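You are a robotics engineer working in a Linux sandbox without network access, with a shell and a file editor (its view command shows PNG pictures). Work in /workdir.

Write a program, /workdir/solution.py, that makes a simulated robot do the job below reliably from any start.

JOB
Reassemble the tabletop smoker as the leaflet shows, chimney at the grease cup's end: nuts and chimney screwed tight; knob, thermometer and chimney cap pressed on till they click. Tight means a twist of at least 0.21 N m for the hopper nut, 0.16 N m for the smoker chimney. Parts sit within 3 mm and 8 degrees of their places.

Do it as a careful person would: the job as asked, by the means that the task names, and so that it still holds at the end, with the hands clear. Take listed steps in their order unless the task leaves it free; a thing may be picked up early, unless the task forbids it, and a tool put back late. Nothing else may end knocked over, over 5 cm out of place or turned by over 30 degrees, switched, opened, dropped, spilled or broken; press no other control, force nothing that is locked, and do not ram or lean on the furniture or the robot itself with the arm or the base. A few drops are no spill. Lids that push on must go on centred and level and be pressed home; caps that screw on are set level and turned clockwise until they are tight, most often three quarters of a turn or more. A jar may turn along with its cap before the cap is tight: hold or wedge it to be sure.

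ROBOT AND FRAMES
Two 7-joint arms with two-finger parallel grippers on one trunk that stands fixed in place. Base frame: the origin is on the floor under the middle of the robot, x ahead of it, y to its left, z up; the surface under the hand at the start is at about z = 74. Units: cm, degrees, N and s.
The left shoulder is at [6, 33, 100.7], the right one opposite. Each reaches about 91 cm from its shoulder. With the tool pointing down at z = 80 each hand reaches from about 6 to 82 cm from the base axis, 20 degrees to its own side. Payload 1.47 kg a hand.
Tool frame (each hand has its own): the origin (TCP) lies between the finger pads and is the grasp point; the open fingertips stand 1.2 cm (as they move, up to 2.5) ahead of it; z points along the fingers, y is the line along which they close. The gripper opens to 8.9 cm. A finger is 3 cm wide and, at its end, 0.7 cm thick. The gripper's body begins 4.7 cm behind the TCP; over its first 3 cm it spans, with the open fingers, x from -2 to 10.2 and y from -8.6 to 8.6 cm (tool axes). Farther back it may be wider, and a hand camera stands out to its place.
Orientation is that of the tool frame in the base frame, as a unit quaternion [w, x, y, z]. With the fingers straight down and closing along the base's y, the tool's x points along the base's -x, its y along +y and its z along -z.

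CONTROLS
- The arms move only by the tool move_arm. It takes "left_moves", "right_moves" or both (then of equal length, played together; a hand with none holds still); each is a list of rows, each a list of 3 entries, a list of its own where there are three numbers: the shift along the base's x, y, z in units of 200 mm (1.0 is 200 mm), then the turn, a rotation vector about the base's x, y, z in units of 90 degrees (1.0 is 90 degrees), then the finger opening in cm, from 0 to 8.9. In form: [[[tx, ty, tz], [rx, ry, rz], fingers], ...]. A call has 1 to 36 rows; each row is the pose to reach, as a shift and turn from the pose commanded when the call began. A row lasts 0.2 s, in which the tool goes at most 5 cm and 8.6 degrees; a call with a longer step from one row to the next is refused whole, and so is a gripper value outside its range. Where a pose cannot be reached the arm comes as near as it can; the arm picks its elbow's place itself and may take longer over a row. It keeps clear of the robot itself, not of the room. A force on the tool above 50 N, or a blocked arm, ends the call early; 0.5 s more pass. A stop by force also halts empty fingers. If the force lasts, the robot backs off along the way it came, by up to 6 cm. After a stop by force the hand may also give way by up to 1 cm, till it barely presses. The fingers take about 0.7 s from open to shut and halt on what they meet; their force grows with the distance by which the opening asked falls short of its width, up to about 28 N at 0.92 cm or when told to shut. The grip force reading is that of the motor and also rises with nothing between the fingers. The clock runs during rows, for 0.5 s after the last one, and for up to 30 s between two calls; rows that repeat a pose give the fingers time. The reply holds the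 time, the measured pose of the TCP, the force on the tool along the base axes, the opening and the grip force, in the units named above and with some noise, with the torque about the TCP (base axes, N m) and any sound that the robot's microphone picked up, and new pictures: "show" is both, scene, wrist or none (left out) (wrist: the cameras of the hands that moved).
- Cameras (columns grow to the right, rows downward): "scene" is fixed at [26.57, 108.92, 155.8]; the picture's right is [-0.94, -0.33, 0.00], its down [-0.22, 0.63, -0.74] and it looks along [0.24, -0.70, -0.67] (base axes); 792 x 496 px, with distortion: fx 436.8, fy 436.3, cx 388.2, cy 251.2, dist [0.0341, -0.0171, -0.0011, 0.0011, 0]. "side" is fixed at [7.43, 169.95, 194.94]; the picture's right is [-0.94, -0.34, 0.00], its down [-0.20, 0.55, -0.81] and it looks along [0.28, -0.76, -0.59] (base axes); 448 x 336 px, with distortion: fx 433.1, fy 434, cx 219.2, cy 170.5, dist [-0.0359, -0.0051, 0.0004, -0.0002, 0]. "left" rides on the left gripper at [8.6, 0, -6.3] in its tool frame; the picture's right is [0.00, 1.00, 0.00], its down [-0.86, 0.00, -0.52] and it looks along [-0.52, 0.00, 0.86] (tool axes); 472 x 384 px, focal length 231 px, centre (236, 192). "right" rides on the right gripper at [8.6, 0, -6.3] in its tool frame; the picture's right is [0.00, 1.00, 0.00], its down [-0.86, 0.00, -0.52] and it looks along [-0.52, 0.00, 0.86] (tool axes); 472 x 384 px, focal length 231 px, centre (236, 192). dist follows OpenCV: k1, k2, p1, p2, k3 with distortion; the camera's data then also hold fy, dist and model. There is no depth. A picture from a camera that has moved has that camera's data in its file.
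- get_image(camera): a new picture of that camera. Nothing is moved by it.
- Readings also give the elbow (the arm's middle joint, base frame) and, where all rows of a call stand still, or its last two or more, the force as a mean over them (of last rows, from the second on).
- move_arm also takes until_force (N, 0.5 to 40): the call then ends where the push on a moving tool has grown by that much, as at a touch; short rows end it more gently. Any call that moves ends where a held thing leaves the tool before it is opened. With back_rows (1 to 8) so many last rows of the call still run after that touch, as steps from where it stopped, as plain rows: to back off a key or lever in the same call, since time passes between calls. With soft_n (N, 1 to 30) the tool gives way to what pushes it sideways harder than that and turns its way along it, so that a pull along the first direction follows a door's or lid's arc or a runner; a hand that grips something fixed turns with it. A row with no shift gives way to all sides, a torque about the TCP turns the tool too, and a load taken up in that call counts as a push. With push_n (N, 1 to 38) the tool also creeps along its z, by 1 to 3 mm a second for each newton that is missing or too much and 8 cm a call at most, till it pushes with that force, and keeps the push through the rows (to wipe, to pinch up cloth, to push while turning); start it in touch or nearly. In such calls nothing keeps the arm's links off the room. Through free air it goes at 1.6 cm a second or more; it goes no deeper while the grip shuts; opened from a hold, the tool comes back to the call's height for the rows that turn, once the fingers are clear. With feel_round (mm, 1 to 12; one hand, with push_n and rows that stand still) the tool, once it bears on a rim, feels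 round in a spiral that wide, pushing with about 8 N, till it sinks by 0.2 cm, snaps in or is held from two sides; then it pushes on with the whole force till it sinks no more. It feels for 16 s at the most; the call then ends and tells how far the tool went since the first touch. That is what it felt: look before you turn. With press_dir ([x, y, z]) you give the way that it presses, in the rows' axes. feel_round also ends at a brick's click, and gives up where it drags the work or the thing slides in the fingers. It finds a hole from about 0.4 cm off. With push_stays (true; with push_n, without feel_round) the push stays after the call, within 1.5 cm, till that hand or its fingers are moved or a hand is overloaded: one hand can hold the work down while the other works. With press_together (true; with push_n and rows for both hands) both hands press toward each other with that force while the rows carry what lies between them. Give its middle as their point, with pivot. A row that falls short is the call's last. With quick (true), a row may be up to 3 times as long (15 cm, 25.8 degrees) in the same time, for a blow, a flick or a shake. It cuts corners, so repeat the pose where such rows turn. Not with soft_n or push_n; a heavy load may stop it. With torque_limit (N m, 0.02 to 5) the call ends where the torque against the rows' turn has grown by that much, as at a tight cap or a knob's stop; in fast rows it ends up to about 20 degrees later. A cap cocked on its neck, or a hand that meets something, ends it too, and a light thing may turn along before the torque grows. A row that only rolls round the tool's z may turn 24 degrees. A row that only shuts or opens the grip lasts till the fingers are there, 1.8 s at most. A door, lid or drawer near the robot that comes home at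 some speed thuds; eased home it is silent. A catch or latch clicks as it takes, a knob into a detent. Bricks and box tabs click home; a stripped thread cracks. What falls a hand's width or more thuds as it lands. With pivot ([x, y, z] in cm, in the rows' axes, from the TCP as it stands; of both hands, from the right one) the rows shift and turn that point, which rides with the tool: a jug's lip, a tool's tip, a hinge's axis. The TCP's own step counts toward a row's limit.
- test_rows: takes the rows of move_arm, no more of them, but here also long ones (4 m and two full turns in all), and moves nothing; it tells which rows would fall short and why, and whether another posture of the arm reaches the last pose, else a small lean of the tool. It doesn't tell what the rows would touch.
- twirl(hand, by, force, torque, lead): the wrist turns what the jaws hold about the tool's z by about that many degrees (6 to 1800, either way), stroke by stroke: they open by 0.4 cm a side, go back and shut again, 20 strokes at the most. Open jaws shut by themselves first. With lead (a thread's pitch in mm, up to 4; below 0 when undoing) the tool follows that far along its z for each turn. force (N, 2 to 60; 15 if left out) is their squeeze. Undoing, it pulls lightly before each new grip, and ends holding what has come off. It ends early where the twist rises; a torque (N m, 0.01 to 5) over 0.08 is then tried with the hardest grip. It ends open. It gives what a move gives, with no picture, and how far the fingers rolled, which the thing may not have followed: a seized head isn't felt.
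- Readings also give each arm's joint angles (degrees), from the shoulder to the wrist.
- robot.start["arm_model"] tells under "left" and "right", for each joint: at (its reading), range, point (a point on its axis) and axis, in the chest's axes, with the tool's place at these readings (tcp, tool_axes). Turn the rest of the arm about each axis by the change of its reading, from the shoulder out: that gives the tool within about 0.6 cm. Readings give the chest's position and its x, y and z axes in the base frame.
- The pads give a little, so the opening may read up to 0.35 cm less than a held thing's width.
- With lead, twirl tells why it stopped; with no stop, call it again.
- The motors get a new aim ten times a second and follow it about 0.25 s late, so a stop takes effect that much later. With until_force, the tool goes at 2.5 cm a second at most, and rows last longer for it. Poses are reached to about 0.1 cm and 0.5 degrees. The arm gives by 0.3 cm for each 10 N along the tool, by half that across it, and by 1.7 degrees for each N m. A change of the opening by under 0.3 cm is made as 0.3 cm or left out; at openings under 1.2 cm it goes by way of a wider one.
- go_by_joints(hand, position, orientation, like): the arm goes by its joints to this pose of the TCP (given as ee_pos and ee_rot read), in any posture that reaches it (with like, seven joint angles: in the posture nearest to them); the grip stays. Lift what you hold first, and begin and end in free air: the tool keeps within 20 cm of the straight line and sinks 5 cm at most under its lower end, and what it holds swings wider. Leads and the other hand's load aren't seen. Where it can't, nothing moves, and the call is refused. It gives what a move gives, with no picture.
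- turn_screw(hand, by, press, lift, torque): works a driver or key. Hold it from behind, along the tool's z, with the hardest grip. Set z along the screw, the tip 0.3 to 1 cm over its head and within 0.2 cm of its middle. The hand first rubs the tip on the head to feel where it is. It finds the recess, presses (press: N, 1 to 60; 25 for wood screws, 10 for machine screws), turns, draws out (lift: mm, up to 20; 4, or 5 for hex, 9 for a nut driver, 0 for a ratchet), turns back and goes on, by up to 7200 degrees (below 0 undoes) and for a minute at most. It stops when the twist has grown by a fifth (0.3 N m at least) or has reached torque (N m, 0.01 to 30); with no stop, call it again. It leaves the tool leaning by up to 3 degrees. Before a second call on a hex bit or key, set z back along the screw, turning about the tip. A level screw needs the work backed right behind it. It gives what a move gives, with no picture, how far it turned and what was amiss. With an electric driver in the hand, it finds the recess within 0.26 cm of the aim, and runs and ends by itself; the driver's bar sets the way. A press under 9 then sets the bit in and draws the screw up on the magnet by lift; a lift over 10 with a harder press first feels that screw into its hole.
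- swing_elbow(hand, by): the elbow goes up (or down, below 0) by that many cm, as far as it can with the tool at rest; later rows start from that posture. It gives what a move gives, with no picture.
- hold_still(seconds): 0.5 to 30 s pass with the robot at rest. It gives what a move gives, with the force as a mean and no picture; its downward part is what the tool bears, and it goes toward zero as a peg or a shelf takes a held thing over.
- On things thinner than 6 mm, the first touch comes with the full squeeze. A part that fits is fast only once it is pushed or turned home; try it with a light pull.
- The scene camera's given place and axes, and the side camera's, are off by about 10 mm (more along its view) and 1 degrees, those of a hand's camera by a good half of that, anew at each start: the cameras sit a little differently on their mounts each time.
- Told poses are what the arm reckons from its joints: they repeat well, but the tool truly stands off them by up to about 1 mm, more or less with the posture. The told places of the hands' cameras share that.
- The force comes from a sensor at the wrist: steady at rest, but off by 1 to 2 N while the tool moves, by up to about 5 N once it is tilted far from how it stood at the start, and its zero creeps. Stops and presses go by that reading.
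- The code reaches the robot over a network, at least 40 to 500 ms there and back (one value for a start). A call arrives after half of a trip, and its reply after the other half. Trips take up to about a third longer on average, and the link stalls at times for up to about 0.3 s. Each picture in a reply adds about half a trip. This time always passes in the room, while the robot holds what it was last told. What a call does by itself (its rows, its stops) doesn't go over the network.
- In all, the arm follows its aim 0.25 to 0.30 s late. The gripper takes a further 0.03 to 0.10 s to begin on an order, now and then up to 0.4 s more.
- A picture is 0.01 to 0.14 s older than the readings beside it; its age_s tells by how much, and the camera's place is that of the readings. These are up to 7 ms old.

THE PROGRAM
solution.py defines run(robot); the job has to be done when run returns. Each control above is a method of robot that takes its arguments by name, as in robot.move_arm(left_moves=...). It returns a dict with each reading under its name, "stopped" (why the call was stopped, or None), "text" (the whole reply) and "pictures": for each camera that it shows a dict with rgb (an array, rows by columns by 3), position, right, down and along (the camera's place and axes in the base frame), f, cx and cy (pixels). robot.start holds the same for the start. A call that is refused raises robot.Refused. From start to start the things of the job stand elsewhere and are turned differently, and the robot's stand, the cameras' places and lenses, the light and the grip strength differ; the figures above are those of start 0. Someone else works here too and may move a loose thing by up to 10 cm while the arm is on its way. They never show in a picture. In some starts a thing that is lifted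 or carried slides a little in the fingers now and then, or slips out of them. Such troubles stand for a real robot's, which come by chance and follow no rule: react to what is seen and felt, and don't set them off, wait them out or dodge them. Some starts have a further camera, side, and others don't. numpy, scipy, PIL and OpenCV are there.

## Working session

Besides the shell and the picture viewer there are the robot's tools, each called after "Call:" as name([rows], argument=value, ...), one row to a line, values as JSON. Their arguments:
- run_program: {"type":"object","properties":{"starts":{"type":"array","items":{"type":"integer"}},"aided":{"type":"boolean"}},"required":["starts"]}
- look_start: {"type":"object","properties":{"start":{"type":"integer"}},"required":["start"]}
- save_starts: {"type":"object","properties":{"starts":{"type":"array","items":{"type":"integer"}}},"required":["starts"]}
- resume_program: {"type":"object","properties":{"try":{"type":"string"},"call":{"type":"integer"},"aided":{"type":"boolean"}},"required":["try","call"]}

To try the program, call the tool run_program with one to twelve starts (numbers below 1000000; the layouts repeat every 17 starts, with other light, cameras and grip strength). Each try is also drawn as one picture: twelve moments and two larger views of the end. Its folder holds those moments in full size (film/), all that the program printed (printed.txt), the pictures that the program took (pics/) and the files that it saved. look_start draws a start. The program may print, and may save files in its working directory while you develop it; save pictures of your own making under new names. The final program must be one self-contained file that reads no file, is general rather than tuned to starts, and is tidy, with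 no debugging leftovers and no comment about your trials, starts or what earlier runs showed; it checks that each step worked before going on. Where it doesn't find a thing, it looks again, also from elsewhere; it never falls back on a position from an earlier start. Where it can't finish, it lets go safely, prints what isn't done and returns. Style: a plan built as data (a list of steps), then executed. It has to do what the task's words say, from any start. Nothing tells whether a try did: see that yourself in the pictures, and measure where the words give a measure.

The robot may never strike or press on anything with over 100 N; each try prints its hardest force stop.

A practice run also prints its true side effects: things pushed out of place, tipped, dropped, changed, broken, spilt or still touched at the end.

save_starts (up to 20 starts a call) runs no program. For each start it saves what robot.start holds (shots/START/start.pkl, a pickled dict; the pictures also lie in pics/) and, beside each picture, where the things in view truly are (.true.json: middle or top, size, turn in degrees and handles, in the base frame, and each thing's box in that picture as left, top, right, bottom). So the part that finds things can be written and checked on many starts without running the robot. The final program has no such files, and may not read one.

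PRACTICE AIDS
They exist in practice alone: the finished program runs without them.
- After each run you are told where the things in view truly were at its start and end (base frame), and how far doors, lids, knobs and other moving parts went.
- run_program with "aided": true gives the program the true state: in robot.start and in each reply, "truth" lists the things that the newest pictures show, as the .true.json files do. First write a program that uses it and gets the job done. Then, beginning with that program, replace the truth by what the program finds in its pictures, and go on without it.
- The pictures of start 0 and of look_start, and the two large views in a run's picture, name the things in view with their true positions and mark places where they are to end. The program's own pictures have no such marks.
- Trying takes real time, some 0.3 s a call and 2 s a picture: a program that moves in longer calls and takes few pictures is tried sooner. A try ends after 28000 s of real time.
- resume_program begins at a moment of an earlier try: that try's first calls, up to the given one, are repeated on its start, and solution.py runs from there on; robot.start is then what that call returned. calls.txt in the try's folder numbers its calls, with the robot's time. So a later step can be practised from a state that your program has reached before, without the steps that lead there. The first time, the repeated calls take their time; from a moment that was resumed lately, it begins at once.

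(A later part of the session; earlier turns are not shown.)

```bash
cd /workdir; cat src/60_plan.py
```

```text
# ---------------------------------------------------------------- room to move

def box_points(low, high, spacing):
    """A grid of points on the faces of a box."""
    lines = [np.linspace(a, b, 1 + int(np.ceil((b - a) / spacing))) for a, b in zip(low, high)]
    points = np.stack(np.meshgrid(*lines), -1).reshape(-1, 3)
    return points[((points == low) | (points == high)).any(1)]


def sleeve_points(first, second, spacing):
    """Points on the skin between two rings."""
    steps = np.r_[0, np.cumsum(np.linalg.norm(np.roll(first, -1, 0) - first, axis=1))]
    marks = np.arange(0, steps[-1], spacing)
    ends = [np.stack([np.interp(marks, steps[:-1], values, period=steps[-1]) for values in ring.T], 1) for ring in (first, second)]
    return np.linspace(*ends, 1 + int(np.ceil(length(first[0] - second[0]) / spacing))).reshape(-1, 3)


def finger_points(gap):
    """Points on the outside of the fingers and their links, in the tool's frame."""
    tip, side = fingertip(gap), gap / 2
    knuckle = [0, 3.5, -9.1] + 5.6 * turn([-28 - np.degrees(np.arcsin((side - 0.894) / 5.5)), 0, 0]) @ UP
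    half = np.concatenate([
        box_points((-1.5, side + 0.4, tip - 2), (1.5, side + 0.7, tip), 0.75),
        box_points((-1.6, side + 0.4, tip - 3.9), (1.6, side + 1.1, tip - 2), 1.1),
        np.linspace(*[box_points((-1.6, y, z), (1.6, y, z), 1.6) for y, z in ((side + 1.6, tip - 4), knuckle[1:])], 10).reshape(-1, 3)])
    return np.r_[half, half * [1, -1, 1]].astype(np.float32)


# Points on the gripper's body, the plug at its back, the camera and the wrist.
BODY = np.concatenate([
    box_points((-1.6, -4.5, -4.7), (2.4, 4.5, -4.7), 1.4),
    sleeve_points(outline(-4.7, 5.2, 10.8, 1.5) + [0.45, 0, 0], outline(-10, 6.7, 10.7, 2.2) + [0.2, 0, 0], 1.2),
    sleeve_points(outline(-11, 6.9, 10.5, 2.5) + [0.15, 0, 0], outline(-15, 7.6, 9.4, 3.7), 1.4),
    sleeve_points(outline(-16.5, 7.8, 10.6, 3.8), outline(-23, 8.4, 10.6, 4.1), 2.2),
    box_points((-5.6, -1.8, -11.8), (-3.3, 1.8, -9.2), 1.3),
    box_points((-5.6, -1.8, -8.1), (-3.3, 1.8, -8.1), 0.4),
    np.linspace([3.9, 0, -11.4], [8, 0, -8.9], 12),
    carry(CAMERA, box_points((-1.4, -1.5, -3.2), (1.4, 1.5, -0.5), 1.0))]).astype(np.float32)
JITTER = [frame(radius * heading(137.5 * k)) for k, radius in enumerate(np.linspace(0.05, 0.4, 16))]


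def hand_points(gap):
    return np.r_[finger_points(gap), BODY]


def withdrawn(tools):
    """The poses moved up, square to the line along which the fingers close, till the pads are off the part."""
    result, closing = tools.copy(), tools[..., :3, 1]
    result[..., :3, 3] += 2.5 * unit(UP - closing * closing[..., 2:])
    return result


def effort(arm, tools, width, slack, rise, relief, own=None):
    """How hard it is to come down from `rise` to each pose, with the fingers wider by `slack`, and to close them to
    `width`; `own` is the relief of the part to be gripped."""
    tilts = np.degrees(np.arccos(np.clip(-tools[..., 2, 2], -1, 1)))
    cost = np.maximum(arm.strain(tools), arm.strain(tools + frame(rise * UP) - np.eye(4)))
    cost += tilts / 20 + 0.25 * (tilts > 6) + 0.3 * arm.parked
    within, tip = np.isfinite(cost), fingertip(width)
    tools = tools[within]
    pad, points = box_points((-1.5, width / 2 + 0.1, tip), (1.5, width / 2 + 0.6, tip), 0.5), hand_points(width + slack)
    rear = points[:, 2] < tip - 4
    fingers = relief.depths(tools, np.r_[points[~rear], pad, pad * [1, -1, 1]].astype(np.float32))
    body = relief.depths(tools, points[rear])
    free = (np.maximum(fingers, body)[Relief.EXACT] < -0.1) & (relief.forearm_depth(arm, tools) < 0)
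    if own:
        entries = np.where(np.abs(tools[:, 2:3, 1:2]) > 0.33, withdrawn(tools), tools)
        free[free] = np.maximum(own.depths(entries[free], points), own.depths(tools[free], points[rear]))[Relief.EXACT] < 0
    risk, tight = np.zeros(len(tools)), free & (body[Relief.CLOSE] > -0.1)
    for shift in JITTER:
        risk[tight] += (relief.depths(shift @ tools[tight], points[rear])[Relief.EXACT] > 0) / len(JITTER)
        tight &= risk < 0.5
    cost[within] += np.where(free & (risk < 0.5), 3 * ramp(fingers[Relief.CLOSE], -0.2, 0.3) + ramp(fingers[Relief.NEAR], -0.2, 0.5)
                             + 3 * ramp(body[Relief.NEAR], -1.5, 0.5) + 2 * (body[Relief.CLOSE] > -0.1) + 30 * risk, np.inf)
    return cost


def cleared(arm, path, body, relief):
    """The poses, raised till these points of the hand and its load pass over everything on the table."""
    apart = np.abs(np.subtract.outer(*[np.arange(len(path))] * 2))
    from_ends = np.linalg.norm(path[:, None, :2, 3] - path[[0, -1], :2, 3], axis=2).min(1)
    floor = TABLE + np.minimum(from_ends, 2.5 if arm.load else 11) - (path[:, 2, :3] @ body.T).min(1)
    for _ in range(3):
        depths = np.maximum(relief.depths(path, body)[Relief.FAR] + 1.5, relief.forearm_depth(arm, path) + 1)
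        needs = (path[:, 2, 3] + depths - 2.5 * np.maximum(apart - 1, 0)).max(1)
        path[:, 2, 3] = np.max([path[:, 2, 3], needs, floor], 0)
        path = np.array([arm.within_reach(pose) for pose in path])
    return path


def bowed(arm, goal, bow, step, angle):
    """Poses from the hand's to the goal that stand off the straight line by `bow` along the middle of the way."""
    far = length(goal[:3, 3] - arm.pose[:3, 3]) + 0.01
    path = np.array([arm.pose] + [pose for pose, _ in arm.between([goal], step * far / (far + 2.5 * length(bow)), angle)])
    path[:, :3, 3] += np.interp(np.linspace(0, 1, len(path)), [0, 0.3, 0.7, 1], [0, 1, 1, 0])[:, None] * bow
    return path


def hazard(arm, path, relief, table):
    """How much harm a fall of the load would do along a path: more from high up, onto other things or near the edge."""
    points = np.array([carry(tool @ arm.load.hold, arm.load.solid.probes) for tool in path])
    margins = np.array([cv2.pointPolygonTest(table, tuple(middle[:2].tolist()), True) for middle in points.mean(1)])
    harm = 0.15 + ramp(points[..., 2].min(1) - TABLE, 4, 15) + 2 * ramp(margins, 9, 3)
    harm += 0.7 * (relief.maps[Relief.NEAR][relief.cells(points)] > TABLE + 0.5).mean(1) + 0.2 * np.minimum(arm.strain(path), 25)
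    return np.linalg.norm(np.diff(path[:, :3, 3], axis=0), axis=1) @ (harm[1:] + harm[:-1]) / 2


def flight(arm, goal, opening, scene, step, angle):
    """Poses that lead the hand over everything on the table, as near above the goal as there is room.
    A load is carried low and round things rather than over them."""
    body, bows, relief = np.r_[hand_points(arm.gap), hand_points(opening)], [0 * UP], scene.airspace()
    if arm.load:
        body = np.r_[body, carry(arm.load.hold, arm.load.solid.surface_points(400)[0]).astype(np.float32)]
        if length((goal - arm.pose)[:2, 3]) > 8:
            bows += [far * heading(way) for far in (7, 15, 26) for way in range(0, 360, 45)]
    paths = [cleared(arm, bowed(arm, goal, bow, step, angle), body, relief) for bow in bows]
    path = min(paths, key=lambda path: len(paths) > 1 and hazard(arm, np.r_[[arm.pose], path, [goal]], relief, scene.table))
    return [path[0]] * 2 * int(path[0][2, 3] > arm.pose[2, 3] + 1) + list(path[1:])


def camera_at(x, y, z, roll, pitch):
    """The tool pose that puts the camera there; with a pitch it looks toward the bearing `roll`."""
    return frame([x, y, z], tool_axes(roll, pitch - CAMERA_PITCH) @ CAMERA[:3, :3]) @ inverse(CAMERA)


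def viewpoint(arms, relief, point, views):
    """An arm and a pose from which its camera looks down at a point, from another side than in these views."""
    aims = np.array(list(itertools.product(range(0, 360, 20), (0, 12, 24, 36, 48), (26, 32, 40))))
    eyes = np.array([point + distance * turn([0, 0, roll]) @ turn([0, -pitch, 0]) @ UP for roll, pitch, distance in aims])
    tools = np.array([camera_at(*eye, roll, pitch) for eye, (roll, pitch, _) in zip(eyes, aims)])
    costs = np.array([effort(arm, tools, WIDE, 0, 0, relief) + 2 * arm.parked for arm in arms]) + (aims[:, 1] + aims[:, 2]) / 8
    costs += sum(6 * ramp(np.linalg.norm(eyes - view.eye, axis=1), 12, 0) for view in views)
    k, n = np.unravel_index(costs.argmin(), costs.shape)
    return arms[k], tools[n] if np.isfinite(costs[k, n]) else None


# ---------------------------------------------------------------- grips

Pinch = namedtuple("Pinch", "width centre tools costs")
Move = namedtuple("Move", "cost arm pinch grip opening goal")
PITCHES = [0] + [k * angle for angle in (8, 14, 20, 25, 30, 35, 40, 46, 52, 58) for k in SIGNS]
ALL_ROUND, ALONG_X, ALONG_Y = tuple(range(0, 360, 20)), (90, 270), (0, 180)
HOVER, OPEN_BY, LET_GO_BY, SQUEEZE = 6.0, 1.6, 0.7, 1.3


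def pinch(width, low, high, yaws=ALL_ROUND, x=0.0, leans=(0,), rest=UPRIGHT, cost=0.0, tilt_cost=0.0):
    """Tool poses in a part's frame whose pads hold the stretch from low to high; at yaw 0 they close along y."""
    pad = box_points((-1.5, 0, fingertip(width) - 3.5), (1.5, 0, fingertip(width)), 0.1)
    tools, costs = [], []
    for pitch in PITCHES:
        points = pad @ tool_axes(0, pitch).T
        height = low - points[:, 2].min()
        tool = frame([-points[points[:, 2] + height < high, 0].mean(), 0, height], tool_axes(0, pitch))
        for yaw, lean in itertools.product(yaws, leans):
            leaning = frame((high - width / 2) * UP, turn([lean, 0, 0])) @ at(z=width / 2 - high)
            tools.append(inverse(rest) @ at(x, yaw=yaw) @ leaning @ tool)
            costs.append(cost + tilt_cost * np.hypot(pitch, lean))
    return Pinch(width, carry(inverse(rest), [x, 0, (low + high) / 2]), np.array(tools), np.array(costs))


GRIPS = {
    "knob": [pinch(2.95, 0.35, 1.8)],
    "fan": [pinch(2.0, 3.2, 5.6, ALONG_Y), pinch(5.55, 3.2, 5.6, ALONG_X, cost=1.5)],
    "motor": [pinch(4.0, 2.15, 4.3, ALONG_X), pinch(3.8, 2.3, 4.5, ALONG_Y, cost=0.5)],
    "auger": [pinch(2.48, low, 1.25, ALONG_Y, x, cost=abs(x) / 3 + low + 0.7) for x in (0, -1.1, 1.1, -2.2, 2.2) for low in (-0.7, -0.3)],
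    "hopper": [pinch(0.28, 6.7, 9.1, ALONG_X, x) for x in (5.35, -5.35)],
    "nut": [pinch(2.9, 0.3, 1.45)],
    "guard": [pinch(0.39, 0.65, 2.4, ALONG_X), pinch(3.2, 0.65, 2.4, ALONG_Y, cost=2)],
    "cover": [pinch(2.33, 1.15, 2.9)],
    "cup": [pinch(4.35, 3.0, 4.8)],
    "pot": [pinch(5.58, 1.6, 3.6)],
    "plate": [pinch(1.0, 2.3, 3.9)],
    "baffle": [pinch(0.39, 5.1, 6.25, ALONG_Y), pinch(4.0, 5.1, 6.25, ALONG_X, cost=2)],
    "pan": [pinch(0.39, 0.55, 1.8, ALONG_Y), pinch(6.0, 0.55, 1.8, ALONG_X, cost=2)],
    "grate": [pinch(0.39, 0.7, 2.4, ALONG_X), pinch(3.4, 0.7, 2.4, ALONG_Y, cost=2)],
    "hood": [pinch(1.36, 8.4, 10.66, ALONG_Y, leans=PITCHES, tilt_cost=0.18)],
    "thermometer": [pinch(4.2, 2.7, 3.7)],
    "chimney": [pinch(3.6, 4.0, 6.5)],
    "cap": [pinch(1.97, 1.3, 2.36)],
}
# The flanks by which a fallen part can be held at any angle: their distance, the stretch of height that they span,
# the ways of closing on them, half their breadth, and how far they lie off the part's middle.
Flanks = namedtuple("Flanks", "width low high yaws breadth aside", defaults=(ALL_ROUND, 0.0, (0, 0)))
FLANKS = {
    "knob": [Flanks(2.95, 0.1, 1.5)],
    "fan": [Flanks(5.55, 0.6, 5.0, ALONG_X, 0.8)],
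    "motor": [Flanks(4.62, 0.1, 1.7, ALONG_X, 2.0), Flanks(5.02, 0.1, 1.7, ALONG_Y, 1.8)],
    "nut": [Flanks(2.9, 0.4, 1.4)],
    "guard": [Flanks(7.45, 0.0, 0.3, ALONG_Y, 1.2)],
    "cup": [Flanks(4.35, 0.5, 4.5)],
    "pot": [Flanks(5.58, 0.3, 3.4)],
    "plate": [Flanks(4.86, 0.0, 0.32)],
    "baffle": [Flanks(4.0, 5.1, 6.2, ALONG_X, 0.1)] + [Flanks(0.2, 0.4, 4.0, ALONG_Y, 5.5, (0, k * 4.86)) for k in SIGNS],
    "hopper": [Flanks(0.28, 7.3, 9.0, yaws, 2.5, k * np.array(aside)) for yaws, aside in ((ALONG_X, (5.35, 0)), (ALONG_Y, (0, 4.35))) for k in SIGNS],
    "thermometer": [Flanks(4.2, 2.8, 3.6), Flanks(0.5, 0.1, 2.3)],
    "chimney": [Flanks(3.6, 1.0, 6.3)],
    "cap": [Flanks(5.22, 0.0, 0.12), Flanks(1.97, 1.4, 2.3)],
}


def swivel(flanks, pose, step):
    """Tool poses, every `step` degrees about the closing axis, that come from above to the flanks of a part."""
    width, low, high, yaws, breadth, aside = flanks
    centre = np.array([*aside, (low + high) / 2])
    turns = np.array([at(*centre, yaw) for yaw in (range(0, 360, 2 * step) if yaws is ALL_ROUND else yaws)])
    marks = np.mgrid[-breadth:breadth + 0.01:0.2, 0:1, low:high + 0.01:0.1].reshape(3, -1).T - centre * UP
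    tips = np.array([[x, 0, z] for x in np.arange(-2.3, 2.4, 0.575) for z in np.r_[-4:-1.5, -1.2:1.3:0.4, 0.2]])
    shifts = np.array([frame(tip - fingertip(width) * UP) for tip in tips])
    tools, costs = [], []
    for pitch in range(-180, 180, step):
        spots = marks @ tool_axes(0, pitch) - tips[:, None]
        held = ((np.abs(spots[..., 0]) < 1.35) & (spots[..., 2] < -0.2) & (spots[..., 2] > -3.4)).sum(1)
        share = np.minimum(held / min(len(marks), 20 + 50 * breadth), 1)
        firsts, firm = turns @ frame([0, 0, 0], tool_axes(0, pitch)), share > 0.4
        firsts = firsts[((pose @ firsts)[:, 2, 2] < -0.4) & (np.abs((pose @ firsts)[:, 2, 1]) < 0.33)]
        tools.append((firsts[:, None] @ shifts[firm]).reshape(-1, 4, 4))
        costs.append(np.tile(4 * (1 - share[firm]) + np.linalg.norm(tips[firm], axis=1) / 4, len(firsts)))
    return Pinch(width, centre, np.concatenate(tools), np.concatenate(costs))


class Router:
    """Chooses the arm and the grip for a part, and a place on the table to change them."""

    def __init__(self, scene, arms, thing):
        self.scene, self.arms, self.thing = scene, arms, thing
        self.relief, self.lying = Relief(scene.blockers(thing)), tilt_of(thing.plain_pose) > 70
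        self.hands, self.slacks, self.taking = [], [], []
        if thing.holder:
            self.add(thing.holder, thing.pinch._replace(tools=thing.grip[None], costs=np.zeros(1)), [0.0], [OPEN_BY])
        else:
            self.own = Relief([(thing.solid, thing.pose)])
        for arm, grips in itertools.product(arms, GRIPS[thing.kind]):
            self.add(arm, grips, *self.reaching(arm, grips))
        for step, count, needed in ((10, np.inf, self.lying), (2, 60, True)):
            if needed and not thing.holder and (min(self.taking) > 8 or step == 10):
                for arm, flanks in itertools.product(arms, FLANKS.get(thing.kind, [])):
                    grips = swivel(flanks, thing.plain_pose, step)
                    costs, slacks = self.reaching(arm, grips)
                    best = np.argsort(costs + grips.costs)[:min(count, np.isfinite(costs).sum())]
                    self.add(arm, grips._replace(tools=grips.tools[best], costs=grips.costs[best]), costs[best], slacks[best])
        self.taking = np.array(self.taking)
        self.columns = [(arm, grips, tool) for arm, grips in self.hands for tool in grips.tools]
        self.costs = np.concatenate([grips.costs for _, grips in self.hands])

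    def add(self, arm, grips, costs, slacks):
        """Each arm and grip is a column, with the cost of getting the part into the hand that way."""
        self.hands.append((arm, grips))
        self.taking += list(costs)
        self.slacks += list(slacks)

    def reaching(self, arm, grips):
        """What it costs to take the part with each of these grips, and how much wider the fingers open for it."""
        if self.thing.holder:
            return np.full(len(grips.tools), np.inf), np.full(len(grips.tools), OPEN_BY)
        tools = self.thing.plain_pose @ grips.tools
        wide, narrow = (effort(arm, tools, grips.width, slack, 1, self.relief, self.own) for slack in (OPEN_BY, LET_GO_BY))
        costs = np.minimum(wide, narrow + 2) * (1 + min(len(self.thing.shunned), 2))
        for failed in self.thing.shunned:
            costs += 4 * ramp(np.linalg.norm((grips.tools - failed)[:, :3] * [3, 3, 3, 1], axis=(1, 2)), 3, 0)
        return costs, np.where(wide < narrow + 2, OPEN_BY, LET_GO_BY)

    def efforts(self, poses, slack, rise):
        """One row for each pose of the part, one column for each arm and grip."""
        return np.concatenate([effort(arm, np.array(poses)[:, None] @ grips.tools, grips.width, slack, rise, self.relief)
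                               for arm, grips in self.hands], 1)

    def cheapest(self, costs, goals):
        row, column = np.unravel_index(costs.argmin(), costs.shape)
        return self.move(costs[row, column], column, goals[row])

    def move(self, cost, column, goal):
        arm, grips, tool = self.columns[column]
        return Move(cost, arm, grips, tool, grips.width + self.slacks[column], goal)

    def room(self, level):
        """For each cell the distance to the table's edge, or to anything that stands above this level."""
        free = (self.relief.maps[Relief.EXACT] <= level).reshape(self.relief.size).astype(np.uint8)
        corners = (self.scene.table - WORKSPACE[0]) / Relief.CELL
        free &= cv2.fillPoly(np.zeros_like(free), [corners[:, ::-1].astype(np.int32)], 1)
        return cv2.distanceTransform(free, cv2.DIST_L2, 5) * Relief.CELL

    def spots(self, rest):
        """Free places on the table for the part, in this way of resting."""
        room = self.room(TABLE)[::8, ::8] - np.linalg.norm(carry(rest, self.thing.solid.vertices)[:, :2], axis=1).max()
        cells = np.argwhere(room > min(1.5, room.max() - 0.1))
        places = WORKSPACE[0] + 8 * Relief.CELL * cells
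        reach = np.array([np.linalg.norm(places - arm.shoulder[:2], axis=1) for arm in self.arms])
        order = np.argsort(np.abs(reach - 48).min(0) / 4 + reach.max(0) / 6 - np.minimum(room[tuple(cells.T)], 7))
        chosen = []
        for place in places[order]:
            if len(chosen) < 14 and all(length(place - other) > 7 for other in chosen):
                chosen.append(place)
        return np.array([at(*place, self.scene.level, yaw) @ rest for place in chosen
                         for yaw in range(0, 360, 20 if self.thing.kind != "hood" else 30)])

    def distances(self, spots):
        return np.linalg.norm(spots[:, :2, 3] - self.thing.pose[:2, 3], axis=1) / 40

    def righting(self):
        """The move that puts a fallen part on a free spot: upright, or else on its side, or else as it is."""
        solid, taking, options = self.thing.solid, self.taking + self.costs, []
        pitches = np.arange(-60, 61, 10)
        puts = np.array([frame([0, 0, 0], tool_axes(0, pitch)) for pitch in pitches])
        columns = np.flatnonzero(np.isfinite(taking))
        if not len(columns):
            return Move(np.inf, *[None] * 5)
        poses = puts[:, None] @ np.linalg.inv([self.columns[k][2] for k in columns])
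        lowest = np.array([(some[:, 2, :3] @ solid.vertices.T).min(1) + some[:, 2, 3] for some in poses])
        room = np.array([(puts[:, 2, :3] @ hand_points(grips.width).T).min(1) for _, grips in self.hands])
        room = np.repeat(room, [len(grips.tools) for _, grips in self.hands], 0)[columns].T - lowest
        tilts = np.degrees(np.arccos(np.clip(poses[..., 2, 2], -1, 1)))
        steady = tilts < 0.75 * tipping_angle(solid)
        side = min([89] + [tilt_of(rest) + 8 for rest, _ in FALLEN.get(self.thing.kind, [])])
        halfway = np.minimum(12 + np.abs(tilts - side) / 2 + 99 * (tilts > side + 16), 30 + np.abs(tilts - tilt_of(self.thing.pose)))
        costs = taking[columns] + np.where(steady, 2 * (tilts > 3) + tilts / 10, halfway)
        costs += np.where(room > -0.6, 2 * ramp(room, 0.6, 0.2) + 8 * ramp(room, 0.2, -0.6) + np.abs(pitches[:, None]) / 20, np.inf)
        for k, n in zip(*np.unravel_index(np.argsort(costs, None)[:12], costs.shape)):
            arm, grips, tool = self.columns[columns[n]]
            rest = resting(solid, at(yaw=180 - bearing(poses[k, n, :3, 2])) @ poses[k, n])
            spots = self.spots(shifted(rest, max(0.25 - room[k, n], 0) * UP))
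            total = costs[k, n] + self.distances(spots) + effort(arm, spots @ tool, grips.width, OPEN_BY, HOVER, self.relief)
            if not steady[k, n]:
                again = np.array([frame(spot[:3, 3] * [1, 1, 0] + (TABLE + 4) * UP, tool_axes(bearing(spot[:3, 2]), -50)) for spot in spots])
                total += np.min([effort(other, again, grips.width, OPEN_BY, HOVER, self.relief) for other in self.arms], 0)
            options.append(self.move(total.min(), columns[n], spots[total.argmin()]))
        return min(options, key=score_of)

    def aside(self):
        """The move that puts the part on a free spot within easy reach."""
        if self.lying:
            return self.righting()
        spots = self.spots(RESTS[self.thing.kind][0][0])
        return self.cheapest(self.taking + self.efforts(spots, OPEN_BY, HOVER), spots)

    def route(self, goals, rise):
        """The move to one of the goals, or else to a spot on the table from which they are reached."""
        if self.lying:
            return self.righting()
        taking, putting = self.taking, self.efforts(goals, LET_GO_BY, rise) + self.costs
        move = self.cheapest(taking + putting, goals)
        if move.cost > 6:
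            spots = self.spots(RESTS[self.thing.kind][0][0])
            there = self.efforts(spots, OPEN_BY, HOVER)
            onward = (there + putting.min(0)).min(1)
            move = min(move, self.cheapest(taking + there + (onward + self.distances(spots) + 4)[:, None], spots), key=score_of)
        return min(move, self.righting(), key=score_of) if move.cost > 14 and tilt_of(self.thing.plain_pose) > 20 else move

    def sweep(self):
        """The cost, the arm, the first pose and the shift of shut fingertips that push the part out of a tight place."""
        thing, options = self.thing, [(np.inf, None, None, None)]
        blades = pinch(0, 0.4, 1.2, ALONG_X + ALONG_Y, leans=(0, 18, -18)).tools
        points, floor = carry(thing.pose, thing.solid.dust[::7]), carry(thing.pose, thing.solid.vertices)[:, 2].min()
        room = self.room(floor + 0.8).ravel()
        for arm, yaw, far, behind in itertools.product(self.arms, range(0, 360, 15), (5, 10), (2.1, 3.5)):
            way = heading(yaw)
            rooms = room[self.relief.cells(points + np.linspace(0, far, 11)[:, None, None] * way)]
            if (rooms == 0).mean(1).max() <= (rooms[0] == 0).mean() + 0.01 and rooms[-1].min() > rooms[0].min() + 1:
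                tools = at(*(thing.middle + way * (((points - thing.middle) @ way).min() - behind))[:2], floor, yaw) @ blades
                shifts = [share * (far + behind - 1) * way for share in (0.33, 0.67, 1)]
                costs = np.max([effort(arm, tools, 0, 0, HOVER, self.relief, self.own)]
                               + [effort(arm, frame(shift) @ tools, 0, 0, HOVER, self.relief) for shift in shifts], 0)
                options.append((costs.min() + far / 5 - 1.5 * min(rooms[-1].min(), 6), arm, tools[costs.argmin()], shifts[-1]))
        return min(options, key=score_of)

    def poke(self):
        """The arm and the pose in which shut fingertips touch the middle of the part's top."""
        top = self.thing.solid.vertices[:, 2].max()
        tools = self.thing.plain_pose @ pinch(0, top, top + 0.15).tools
        costs = np.array([effort(arm, tools, 0, 0, HOVER, self.relief) for arm in self.arms])
        if np.isinf(costs.min()):
            raise Trouble(f"no arm can press on the {self.thing.kind}")
        k, n = np.unravel_index(costs.argmin(), costs.shape)
        return self.arms[k], tools[n]

    def stroke(self):
        """The arm, the pose from which it turns the part clockwise, and the angle for which it has room."""
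        grips, options = GRIPS[self.thing.kind][0], []
        turns = np.array([at(*self.thing.pose[:3, 3], yaw=-angle) for angle in range(0, 360, 10)])
        tools = turns[:, None] @ grips.tools[::len(ALL_ROUND)]
        for arm in self.arms:
            worst = costs = effort(arm, tools, grips.width, LET_GO_BY, 3, self.relief)
            for count in range(1, 19):
                worst = np.maximum(worst, np.roll(costs, -count, 0))
                if count > 3:
                    best = np.unravel_index(worst.argmin(), worst.shape)
                    options.append((worst[best] + 40 / (count - 1), arm, tools[best], 10 * (count - 1)))
        cost, *choice = min(options, key=score_of)
        if np.isinf(cost):
            raise Trouble(f"no arm can turn the {self.thing.kind}")
        return choice
```

```bash
cd /workdir; head -c 29000 src/70_job.py
```

```text
# ---------------------------------------------------------------- the plan
# Each step seats a part on its host. The part goes straight down from `rise` over its seat and has found its way in
# when it stops less than `slack` above it. `click` marks a press fit.

Thread = namedtuple("Thread", "pitch turns torque")
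Step = namedtuple("Step", "kind host seat rise slack click thread", defaults=(0.25, False, None))
PLAN = [
    Step("knob", "smoker", at(28.3, -7.3, 7.0), 2.2, 0.6, click=True),
    Step("fan", "smoker", at(28.3, 8.2, 7.0), 2.3),
    Step("motor", "smoker", at(28.3, 0, 7.0), 2.1),
    Step("auger", "smoker", at(19.5, 0, 5.9), 3.0),
    Step("hopper", "smoker", at(19.5, 0, 7.4), 3.4),
    Step("nut", "smoker", at(19.5, 9.2, 14.45), 2.9, 1.2, thread=Thread(0.125, 6, 0.21)),
    Step("nut", "smoker", at(19.5, -9.2, 14.45), 2.9, 1.2, thread=Thread(0.125, 6, 0.21)),
    Step("guard", "hopper", at(z=6.1), 4.0),
    Step("cover", "hopper", at(z=8.6), 1.8),
    Step("cup", "smoker", at(-16.8, 0, 2.8), 2.9),
    Step("pot", "smoker", at(z=3.0), 2.0),
    Step("plate", "pot", at(z=0.4), 4.3),
    Step("baffle", "smoker", at(z=3.0), 5.0),
    Step("pan", "smoker", at(z=9.6), 5.0),
    Step("grate", "smoker", at(6.37, 0, 11.6), 3.0),
    Step("grate", "smoker", at(-6.37, 0, 11.6), 3.0),
    Step("hood", "smoker", at(0, 0, 12.8, 180), 4.0),
    Step("thermometer", "hood", at(-8.8, 1.2, 4.2), 4.0, 2.2, click=True),
    Step("chimney", "hood", at(9.2, -1.2, 6.6), 2.5, 0.95, thread=Thread(0.18, 3, 0.16)),
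    Step("cap", "chimney", at(z=7.1), 2.5, 0.9, click=True),
]

# Where the left arm's camera looks from: x, y, z, roll and pitch. The right arm's views mirror them.
FIRST_VIEWS = [(38, 62, 107, 130, 5), (40, 38, 107, 160, 20), (42, 12, 107, 90, 5), (60, 2, 109, 145, -8),
               (63, 18, 107, 230, -5), (72, 16, 107, 170, -22), (72, 36, 107, 190, -15), (66, 60, 107, 200, -15)]
TOUCHES = [0.18 * heading(a) for a in range(0, 360, 90)] + [0.35 * heading(a) for a in range(45, 405, 45)]
SLIDES = np.arange(0, 1.6, 0.3)
ATTEMPTS = 7


class Hands:
    """The two arms at work over the table: moving, looking, taking and putting."""

    def __init__(self, robot):
        self.scene = Scene()
        self.arms = [Arm(robot, side) for side in ("left", "right")]

    # ---- moving and looking

    def fly(self, arm, goal, opening=None):
        """Bring the hand to a pose, or as near above it as there is room, with the other arm out of the way."""
        for other in self.arms:
            if other is not arm and not other.parked:
                self.park(other)
        self.travel(arm, goal, opening)

    def park(self, arm):
        self.travel(arm, frame([32, arm.sign * 58, 104], tool_axes(180 + arm.sign * 20)))
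        arm.parked = True

    def travel(self, arm, goal, opening=None):
        step, angle = (2.8, 6.0) if arm.load else (6.0, 14.0)
        relief, opening = Relief(self.scene.blockers()), arm.opening if opening is None or arm.load else opening
        if opening > arm.opening:
            depth = relief.depths(arm.pose[None], hand_points(opening))[Relief.NEAR, 0] + 0.5
            if depth > 0:
                arm.rise(depth)
        for attempt in range(3):
            path = flight(arm, goal, max(opening, arm.gap) if arm.load else opening, self.scene, step, angle)
            arrived = arm.move(path, opening, step=1.5 * step, angle=1.2 * angle, quick=not arm.load)
            self.check_load(arm)
            if arm.reply["stopped"]:
                raise Trouble(f"the {arm.side} hand was {arm.reply['stopped']}")
            arm.raise_elbow()
            if arrived:
                return
            LOG.note("SHORTFALL", arm.side, (path[-1][:3, 3] - arm.pose[:3, 3]).round(1), turn_between(arm.pose, path[-1]).round(), arm.joints)
            if attempt == 1 and not arm.load:
                arm.rise(6)
                arm.straighten()
        raise Trouble(f"the {arm.side} arm does not reach that far")

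    def check_load(self, arm):
        thing = arm.load
        if thing and arm.gap - arm.opening < min(0.5, thing.pinch.width / 2):
            thing.pose = arm.pose @ thing.hold
            thing.pose[2, 3] = self.scene.level
            thing.holder, thing.lost, arm.load = None, True, None
            raise Trouble(f"the {thing.kind} slipped out of the fingers")

    def look(self, arm):
        arm.stay(2, show="wrist")
        self.check_load(arm)
        return View(arm)

    def approach(self, arm, hover):
        """Go to a pose by way of one that has the camera above it; gives the pictures from both."""
        aside = unit(hover[:3, 0] * [1, 1, 0])
        self.fly(arm, arm.within_reach(shifted(hover, 3 * UP - 6 * aside)), WIDE)
        first = self.look(arm)
        self.fly(arm, hover)
        return [first, self.look(arm)]

    def bring(self, arm, hover):
        """Carry the load to a pose and see how it lies in the fingers; gives the picture."""
        self.fly(arm, hover)
        self.come_down(arm, hover)
        return self.follow_slide(arm)

    def come_down(self, arm, *tools, opening=None):
        """Go straight down to a pose, and on to further ones, through what should be free air; tells whether it was."""
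        above = shifted(tools[0], max(arm.pose[2, 3] - tools[0][2, 3], 0) * UP)
        if opening is not None or not close_to(arm.pose, above, 0.3, 2):
            arm.move([above], opening, step=1.0, angle=4, rest=3)
            self.check_load(arm)
        if not close_to(arm.pose, arm.aim, 0.15, 1):
            LOG.note("SYNC", (arm.pose - arm.aim)[:3, 3].round(2), turn_between(arm.aim, arm.pose).round(1))
            arm.aim = arm.pose
        if len(tools) > 1 or not close_to(arm.pose, tools[0], 0.1, 1):
            arm.move(tools, step=0.45, until_force=7)
            self.check_load(arm)
        return close_to(arm.pose, tools[-1], 0.35, 4)

    def look_at(self, point, views):
        """Add a picture of a point from above, from another side than in the given ones."""
        arm, tool = viewpoint(self.arms, self.scene.airspace(), point, views)
        if tool is not None:
            with contextlib.suppress(Trouble):
                self.fly(arm, tool, WIDE)
                views.append(self.look(arm))

    def look_over(self, views, low, high, count):
        """Add pictures of the places, within the bounds, that the given pictures show worst."""
        tried = []
        for _ in range(count):
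            tried.append(self.scene.blind_spot(views, low, high, tried))
            self.look_at(tried[-1], views)

    def survey(self):
        """Calibrate the cameras and find the smoker and its parts."""
        scene, views = self.scene, []
        for arm in self.arms:
            for x, y, z, roll, pitch in FIRST_VIEWS:
                with contextlib.suppress(Trouble):
                    self.fly(arm, arm.within_reach(camera_at(x, arm.sign * y, z, arm.sign * roll, pitch)))
                    views.append(self.look(arm))
            own = [view for view in views if view.arm is arm]
            arm.mount = mount_from_features(own)
            for view in own:
                view.update()
            arm.wood = wood_tone(own)
        for looks in (5, 5, 0):
            if scene.survey(views) or not looks:
                break
            self.look_over(views, scene.table.min(0), scene.table.max(0), looks)
        scene.adjust(views, self.arms)
        for thing in scene.things:
            thing.views = views
        LOG.keep("survey", self, None, views)

    def relocate(self, thing):
        """Find a lost thing: round about its last place, then all over the table."""
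        views, table, last = [], self.scene.table, thing.middle
        close, near = ((last[:2] - reach, last[:2] + reach) for reach in thing.solid.radius + np.array([9, 20]))
        whole = table.min(0) - 4, table.max(0) + 4
        for bounds, looks, least in ((close, 3, 0.42), (near, 4, 0.33), (whole, 10, 0.33), (near, 3, 0.23)):
            self.look_over(views, *bounds, looks)
            LOG.keep("relocate", self, thing, views)
            if bounds is close:
                self.scene.review(views, last, 6 + thing.solid.radius)
            if self.scene.find_again(thing, views, *bounds, least):
                return
        raise Trouble(f"the {thing.kind} is not to be found")

    # ---- taking and putting

    def take(self, thing, move):
        """Grip a thing and lift it, unless it lies so far from where it was that the move has to be planned anew."""
        arm, width, planned = move.arm, move.pinch.width, thing.plain_pose @ move.grip
        LOG.note("take", thing.kind, arm.side, "tilt %.0f cost %.1f" % (length(lean_of(planned)), move.cost))
        views = self.approach(arm, shifted(planned, HOVER * UP))
        LOG.keep("take", self, thing, views)
        thing.lost = True
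        if not self.scene.refine(thing, views):
            raise Trouble(f"the {thing.kind} is not where it was")
        tool = thing.plain_pose @ move.grip
        if not close_to(tool, planned, 1.0, 8):
            thing.lost = False
            return
        thing.shunned.append(move.grip)
        if not self.come_down(arm, withdrawn(tool), tool, opening=move.opening):
            raise Trouble(f"the fingers met something on their way down to the {thing.kind}")
        arm.stay(1, width - SQUEEZE)
        view = self.look(arm)
        LOG.note("gap %.2f of %.2f" % (arm.gap, width), "force", arm.force)
        if not max(width - 0.3, width / 2) < arm.gap < width + 0.3:
            arm.stay(2, move.opening)
            raise Trouble(f"the fingers did not close on the {thing.kind}")
        thing.lost, thing.askew, thing.holder, arm.load = False, False, arm, thing
        thing.pinch, thing.spin, thing.grip = move.pinch, inverse(thing.plain_pose) @ thing.pose, move.grip
        thing.seen, thing.slid, thing.views = self.in_hand(view, thing.hold)[0], False, []
        LOG.keep("grip", self, thing, [view])
        lifted = arm.rise(2.0, step=0.4, until_force=15)
        self.check_load(arm)
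        if not lifted:
            self.let_go(arm)
            thing.askew = True
            raise Trouble(f"the {thing.kind} is caught on something")
        thing.shunned.pop()

    def in_hand(self, view, hold, slide=0.0):
        """The held thing's pose in the tool's frame, fitted from that much lower, and how well the picture shows it.
        A large thing may also swing in the fingers."""
        thing, pose, closing = view.arm.load, shifted(view.tool @ hold, -slide * UP), view.tool[:3, 1]
        level = unit(np.cross(closing, UP))
        swing = (5, 6, 0.3) if thing.kind == "hood" else (0, 3 * (thing.solid.radius > 4.5), 0)
        lever = pose[:3, 3] - carry(pose @ inverse(thing.spin), thing.pinch.centre)
        freedom = spread((0.06, 0.03, 0.1), swing, np.array([level, closing, np.cross(level, closing)]).T, lever)
        for _ in range(2):
            pose, edges = fit(thing.solid, pose, [view], freedom, self.scene.blockers())
        return inverse(view.tool) @ pose, edges

    def follow_slide(self, arm):
        """Look at the load, and allow for a slide or a swing in the fingers that shows clearly; gives the picture."""
        thing, view = arm.load, self.look(arm)
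        holds, edges = zip(*(self.in_hand(view, thing.seen, slide) for slide in SLIDES))
        best = (np.array(edges) - 0.1 * (SLIDES > 0) - 0.03 * SLIDES).argmax()
        change, centre = holds[best] @ inverse(thing.seen), carry(inverse(thing.grip), thing.pinch.centre)
        shift, swing = carry(change, centre) - centre, turn_vector(change[:3, :3])
        LOG.note("SLIDE", thing.kind, best, shift.round(2), swing.round(1), np.round(edges, 2) if max(edges) > edges[0] + 0.05 else "%.2f" % edges[0])
        slid = length(shift) > 0.25
        change = frame(centre + shift * slid, turn(swing * (length(swing) > 2))) @ frame(-centre)
        thing.grip, thing.seen, thing.slid = thing.grip @ inverse(change), change @ thing.seen, thing.slid or slid
        return view

    def lower(self, arm, tool):
        """Go down to a pose, and a little beyond, until the load bears on something."""
        last = -0.7 - arm.load.slid
        heights = np.arange(arm.pose[2, 3] - tool[2, 3], last, -0.14)
        arm.move([shifted(tool, height * UP) for height in [*heights, last]], until_force=4)
        self.check_load(arm)

    def let_go(self, arm):
        thing = arm.load
        thing.pose, thing.holder, arm.load = arm.pose @ thing.hold, None, None
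        arm.stay(2, arm.gap + LET_GO_BY)
        arm.move([withdrawn(arm.aim)], step=0.8)

    def set_down(self, thing, spot):
        """Put the held thing on the table."""
        arm = thing.holder
        self.bring(arm, shifted(spot @ thing.grip, 2.5 * UP))
        self.come_down(arm, shifted(spot @ thing.grip, 2 * UP))
        self.lower(arm, spot @ thing.grip)
        LOG.note("DOWN", thing.kind, "short %.2f" % (arm.pose - spot @ thing.grip)[2, 3], "tilt %.0f" % length(lean_of(arm.pose)), spot[:2, 3], "part tilt %.0f" % tilt_of(spot))
        self.let_go(arm)
        if tilt_of(spot) > 3:
            rest = resting(thing.solid, spot) if tilt_of(spot) > 70 else at(yaw=yaw_of(spot))
            spot, thing.fallen = at(*carry(spot, thing.solid.middle)[:2], self.scene.level) @ rest, True
        thing.pose = spot @ thing.spin

    def push_out(self, thing, arm, tool, shift):
        """Push a thing along with the shut fingertips."""
        LOG.note("SWEEP", thing.kind, arm.side, tool[:3, 3], shift, "tilt %.0f" % length(lean_of(tool)))
        self.fly(arm, shifted(tool, HOVER * UP), 0)
        if self.come_down(arm, tool):
            arm.move([shifted(tool, shift)], step=0.45, until_force=10)
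            thing.pose = shifted(thing.pose, arm.pose[:3, 3] - tool[:3, 3])
            arm.move([shifted(arm.pose, -0.5 * unit(shift))])
        arm.rise(HOVER, step=1.0)

    def free_hands(self):
        """Put down whatever is held, on a free spot if one can be reached, and lift the hands clear."""
        for arm in self.arms:
            move = arm.load and Router(self.scene, self.arms, arm.load).aside()
            if move and np.isfinite(move.cost):
                with contextlib.suppress(Trouble):
                    self.set_down(arm.load, move.goal)
            if arm.load:
                arm.load.lost = True
                arm.rise(-25, step=0.3, until_force=4)
                self.let_go(arm)
            if arm.gap > arm.opening + 0.3:
                arm.stay(2, arm.gap + LET_GO_BY)
            if not arm.parked and arm.pose[2, 3] < TABLE + 32:
                arm.rise(HOVER, step=1.0)


class Job(Hands):
    """The steps of the assembly."""

    def assign(self):
        """The smoker, and a part for each step of the plan; a part that was not seen starts out as lost."""
        spare, parts = list(self.scene.things), []
        for kind in ["smoker"] + [step.kind for step in PLAN]:
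            found = [thing for thing in spare if thing.kind == kind]
            if found:
                spare.remove(found[0])
            elif kind == "smoker":
                raise Trouble("the smoker is not to be found")
            else:
                found = [Thing(kind, at(*self.scene.table.mean(0), TABLE))]
                found[0].lost = True
                self.scene.things += found
            parts.append(found[0])
        return parts[1:]

    def persist(self, action):
        """Try an action until it works."""
        for attempts_left in range(ATTEMPTS)[::-1]:
            try:
                return action()
            except Trouble as trouble:
                LOG.note("TROUBLE", trouble)
                if not attempts_left:
                    raise
                print(f"Trying again: {trouble}.")
                self.free_hands()

    def deliver(self, thing, choose):
        """Move a part as `choose` picks it from a router, until it is in the hand with a move that can be made."""
        for _ in range(5):
            if thing.lost:
                self.relocate(thing)
            if thing.seated:
                return None
            move = choose(Router(self.scene, self.arms, thing))
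            if np.isinf(move.cost):
                self.make_room(thing)
            elif thing.holder:
                return move
            else:
                self.take(thing, move)
        raise Trouble(f"no arm gets a hold of the {thing.kind}")

    def make_room(self, thing):
        """Move a loose part that keeps the fingers from this one, or else push this one out; then look at it again."""
        if thing.holder:
            raise Trouble(f"the {thing.kind} cannot be taken on with this grip")
        loose = [other for other in self.scene.standing(thing) if other.kind in GRIPS and not other.seated]
        for other in sorted(loose, key=lambda other: length(other.middle - thing.middle) - other.solid.radius)[:3]:
            without = Scene()
            without.things = self.scene.standing(other)
            if np.isfinite(Router(without, self.arms, thing).taking.min()) and np.isfinite(Router(self.scene, self.arms, other).aside().cost):
                if np.isinf(Router(self.scene, self.arms, thing).taking.min()):
                    return self.bring_forward(other)
        cost, *push = Router(self.scene, self.arms, thing).sweep()
        if thing.fallen and np.isfinite(cost):
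            self.push_out(thing, *push)
        thing.lost = True

    def clear_way(self, parts):
        """Bring forward the parts that the growing smoker would put out of reach."""
        future, poses = Scene(), {"smoker": self.scene.all("smoker")[0].pose}
        future.things, hemmed_in = list(self.scene.things), []
        for step, thing in zip(PLAN, parts):
            later = 0 if thing.lost else Router(future, self.arms, thing).taking.min()
            if later > 7 and Router(self.scene, self.arms, thing).taking.min() + 2 < later:
                hemmed_in.append(thing)
            poses[step.kind] = poses[step.host] @ step.seat
            future.things[future.things.index(thing)] = Thing(step.kind, poses[step.kind])
        LOG.note("HEMMED", [t.kind for t in hemmed_in])
        return hemmed_in

    def bring_forward(self, thing):
        self.set_down(thing, self.deliver(thing, Router.aside).goal)

    def install(self, step, thing):
        host = self.scene.all(step.host)[0]
        period = 20 if step.kind in ROUND else RESTS[step.kind][0][1]
        for _ in range(6):
            goals = [host.pose @ step.seat @ at(yaw=angle) for angle in range(0, 360, period)]
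            move = self.deliver(thing, lambda router: router.route(goals, step.rise))
            if move is None:
                break
            if any(move.goal is goal for goal in goals):
                self.seat(thing, step, host, inverse(host.pose) @ move.goal)
            else:
                self.set_down(thing, move.goal)
        else:
            raise Trouble(f"the {step.kind} does not get to its place")
        seat = host.pose @ step.seat
        if step.click:
            self.press(thing, seat)
        if step.thread:
            self.screw(thing, seat, step.thread)
        thing.pose[2, 3] = seat[2, 3]

    def seat(self, thing, step, host, place):
        """Put the held part in its place on the host, and see that it lies there."""
        arm, fastened = thing.holder, step.click or step.thread
        thing.bound_for = None if fastened else host.pose @ place @ thing.spin
        for other in self.arms:
            other.clicked = False
        for _ in range(2):
            view = self.bring(arm, shifted(host.pose @ place @ thing.grip, step.rise * UP))
            LOG.keep("seat", self, thing, [view], host)
            self.scene.refit_host(host, [view], self.scene.blockers(host) + [(thing.solid, view.tool @ thing.hold)])
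            self.come_down(arm, shifted(host.pose @ place @ thing.grip, step.rise * UP))
            if self.settle(thing, host.pose @ place, step.slack):
                break
            arm.rise(step.rise, step=0.6)
        else:
            thing.shunned.append(thing.grip)
            raise Trouble(f"the {thing.kind} does not go into its place")
        self.let_go(arm)
        thing.seated, thing.seatings = True, thing.seatings + 1
        if not fastened:
            self.inspect(thing, arm, host, place @ thing.spin)

    def settle(self, thing, seat, slack):
        """Lower the load to its seat and feel for the way in where it bears on a rim; tells whether it went in."""
        arm = thing.holder

        def short():
            return (arm.pose @ inverse(thing.grip))[2, 3] - seat[2, 3]

        def is_in():
            return short() < slack + 0.25 * thing.slid

        def touch(offset):
            tool = shifted(seat @ thing.grip, offset)
            arm.move([shifted(arm.aim, 0.3 * UP), shifted(tool, (short() + 0.3) * UP)], rest=1)
            self.lower(arm, tool)
            LOG.note("TOUCH", offset[:2].round(2), "%.2f" % short())
            return is_in()

        def look_again():
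            LOG.keep("touch", self, thing, [self.follow_slide(arm)])

        def touch_about():
            any(map(touch, TOUCHES))

        def feel_round():
            if not touch(0 * UP):
                arm.stay(2, push_n=8, feel_round=3.5, press_dir=[0, 0, -1])
                self.check_load(arm)

        self.lower(arm, seat @ thing.grip)
        LOG.note("SEAT", thing.kind, "short %.2f" % short(), arm.force)
        for search in (look_again, *((feel_round, touch_about) if thing.kind in ROUND else (touch_about, feel_round))):
            if not is_in():
                search()
                LOG.note("SEARCH", thing.kind, search.__name__, "short %.2f" % short(), ((arm.pose @ inverse(thing.grip))[:2, 3] - seat[:2, 3]).round(2))
        return is_in()

    def inspect(self, thing, arm, host, place):
        """Look whether a part that has been let go lies true in its seat; if it is not seen there, it counts as lost."""
        thing.views = views = self.approach(arm, shifted(arm.pose, (HOVER - 2.5) * UP))
        for in_doubt in (False, True):
            if in_doubt:
                self.look_at(thing.middle, views)
            self.scene.refit_host(host, views, self.scene.blockers(host))
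            thing.pose = thing.bound_for = host.pose @ place
            LOG.keep("check", self, thing, views, host)
            guess = self.scene.in_seat(thing, views)
            thing.pose = guess.pose
            thing.seated = guess.score > 0.38 and thing.centred
            if thing.seated:
                return
        thing.lost = guess.score <= 0.38

    def press(self, thing, seat):
        """Press a part home with the shut fingertips until it clicks."""
        arm, tool = Router(self.scene, self.arms, thing).poke()
        for force in (30, 36, 40):
            if any(other.clicked for other in self.arms):
                return
            self.fly(arm, shifted(tool, 2 * UP), 0)
            self.come_down(arm, shifted(tool, 0.6 * UP))
            arm.move([shifted(tool, (seat[2, 3] - thing.pose[2, 3] - 1.7) * UP)], step=0.12, until_force=force)
            LOG.note("PRESS", thing.kind, force, arm.clicked, "%.2f" % (arm.pose[2, 3] - tool[2, 3] + thing.pose[2, 3] - seat[2, 3]))
            arm.move([shifted(tool, 2 * UP)], step=1.0)
        if not arm.clicked:
            thing.seated, thing.askew = False, True
            raise Trouble(f"the {thing.kind} does not click")

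    def screw(self, thing, seat, thread):
        """Turn a part clockwise, stroke by stroke, until it is tight."""
        arm, start, span = Router(self.scene, self.arms, thing).stroke()
        width, axis, margins = GRIPS[thing.kind][0].width, thing.pose[:3, 3].copy(), [0.02, 0.04, 0.06]
        LOG.note("SCREW", thing.kind, arm.side, "span", span, "tilt %.0f" % length(lean_of(start)), "high %.2f" % (axis[2] - seat[2, 3]))

        def grip(angle, sink=0.0):
            return shifted(turned_about(start, axis, -angle), thing.pose[:3, 3] - axis - sink * UP)

        self.fly(arm, shifted(start, 3 * UP), width + OPEN_BY)
        if not self.come_down(arm, start, opening=width + LET_GO_BY):
            raise Trouble(f"the fingers met something on their way down to the {thing.kind}")
        arm.stay(3)
        idle_force, idle_torque, angle = arm.force, arm.torque, 0.0
        for count in range(int(600 * thread.turns / span) + 4):
            back = [grip(a) for a in np.linspace(angle, 0, 2 + int(angle / 22))]
            arm.move(back, width + LET_GO_BY, width - SQUEEZE, angle=24, rest=2, quick=True)
            if abs(arm.gap - width) > 0.3:
                arm.stay(2, width + LET_GO_BY)
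                thing.seated, thing.lost = False, True
                raise Trouble(f"the fingers did not close on the {thing.kind}")
            first_roll, angles = arm.roll, np.linspace(0, span, 1 + int(np.ceil(span / 12)))[1:]
            free = arm.move([grip(a, 0.03 + thread.pitch * a / 360) for a in angles], angle=24, quick=True, torque_limit=0.14)
            LOG.note("STROKE", count, free, "%.0f" % (first_roll - arm.roll), (arm.force - idle_force).round(1), "%.2f" % (arm.torque - idle_torque)[2], "z %.2f" % (thing.pose[2, 3] - seat[2, 3]), (thing.pose[:2, 3] - axis[:2]).round(2))
            thing.pose[:2, 3] += np.clip(0.007 * (arm.force - idle_force)[:2], -0.04, 0.04)
            most = 0.0
            for _ in range(0 if free else int(min(span + 8 - first_roll + arm.roll, 42) / 3)):
                arm.move([turned_about(arm.aim, thing.pose[:3, 3], -3)], rest=2)
                lever = (arm.pose[:3, 3] - thing.pose[:3, 3]) / 100
                most = max(most, (arm.torque - idle_torque + np.cross(lever, arm.force - idle_force))[2])
                LOG.note("CREEP", "%.2f" % (arm.torque - idle_torque + np.cross(lever, arm.force - idle_force))[2])
                if most > thread.torque + margins[-1]:
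                    arm.stay(2, width + LET_GO_BY)
                    arm.rise(2.5, step=0.8)
                    return
            if most > thread.torque / 2 and len(margins) > 1:
                margins.pop()
            angle = first_roll - arm.roll
            thing.pose[2, 3] = max(thing.pose[2, 3] - thread.pitch * angle / 360, seat[2, 3])
        arm.stay(2, width + LET_GO_BY)
        raise Trouble(f"the {thing.kind} does not get tight")


def run(robot):
    job, done = Job(robot), 0
    try:
        job.survey()
        parts = job.assign()
        for thing in job.clear_way(parts):
            job.persist(lambda: job.bring_forward(thing))
        for step, thing in zip(PLAN, parts):
            job.persist(lambda: job.install(step, thing))
            done += 1
        print("The smoker is assembled.")
    except (Trouble, robot.Refused) as trouble:
        print(f"Stopped: {trouble}. Not fitted: {', '.join(step.kind for step in PLAN[done:])}.")
    for action in (job.free_hands, *[lambda arm=arm: job.park(arm) for arm in job.arms]):
        with contextlib.suppress(Trouble, robot.Refused):
            action()
```

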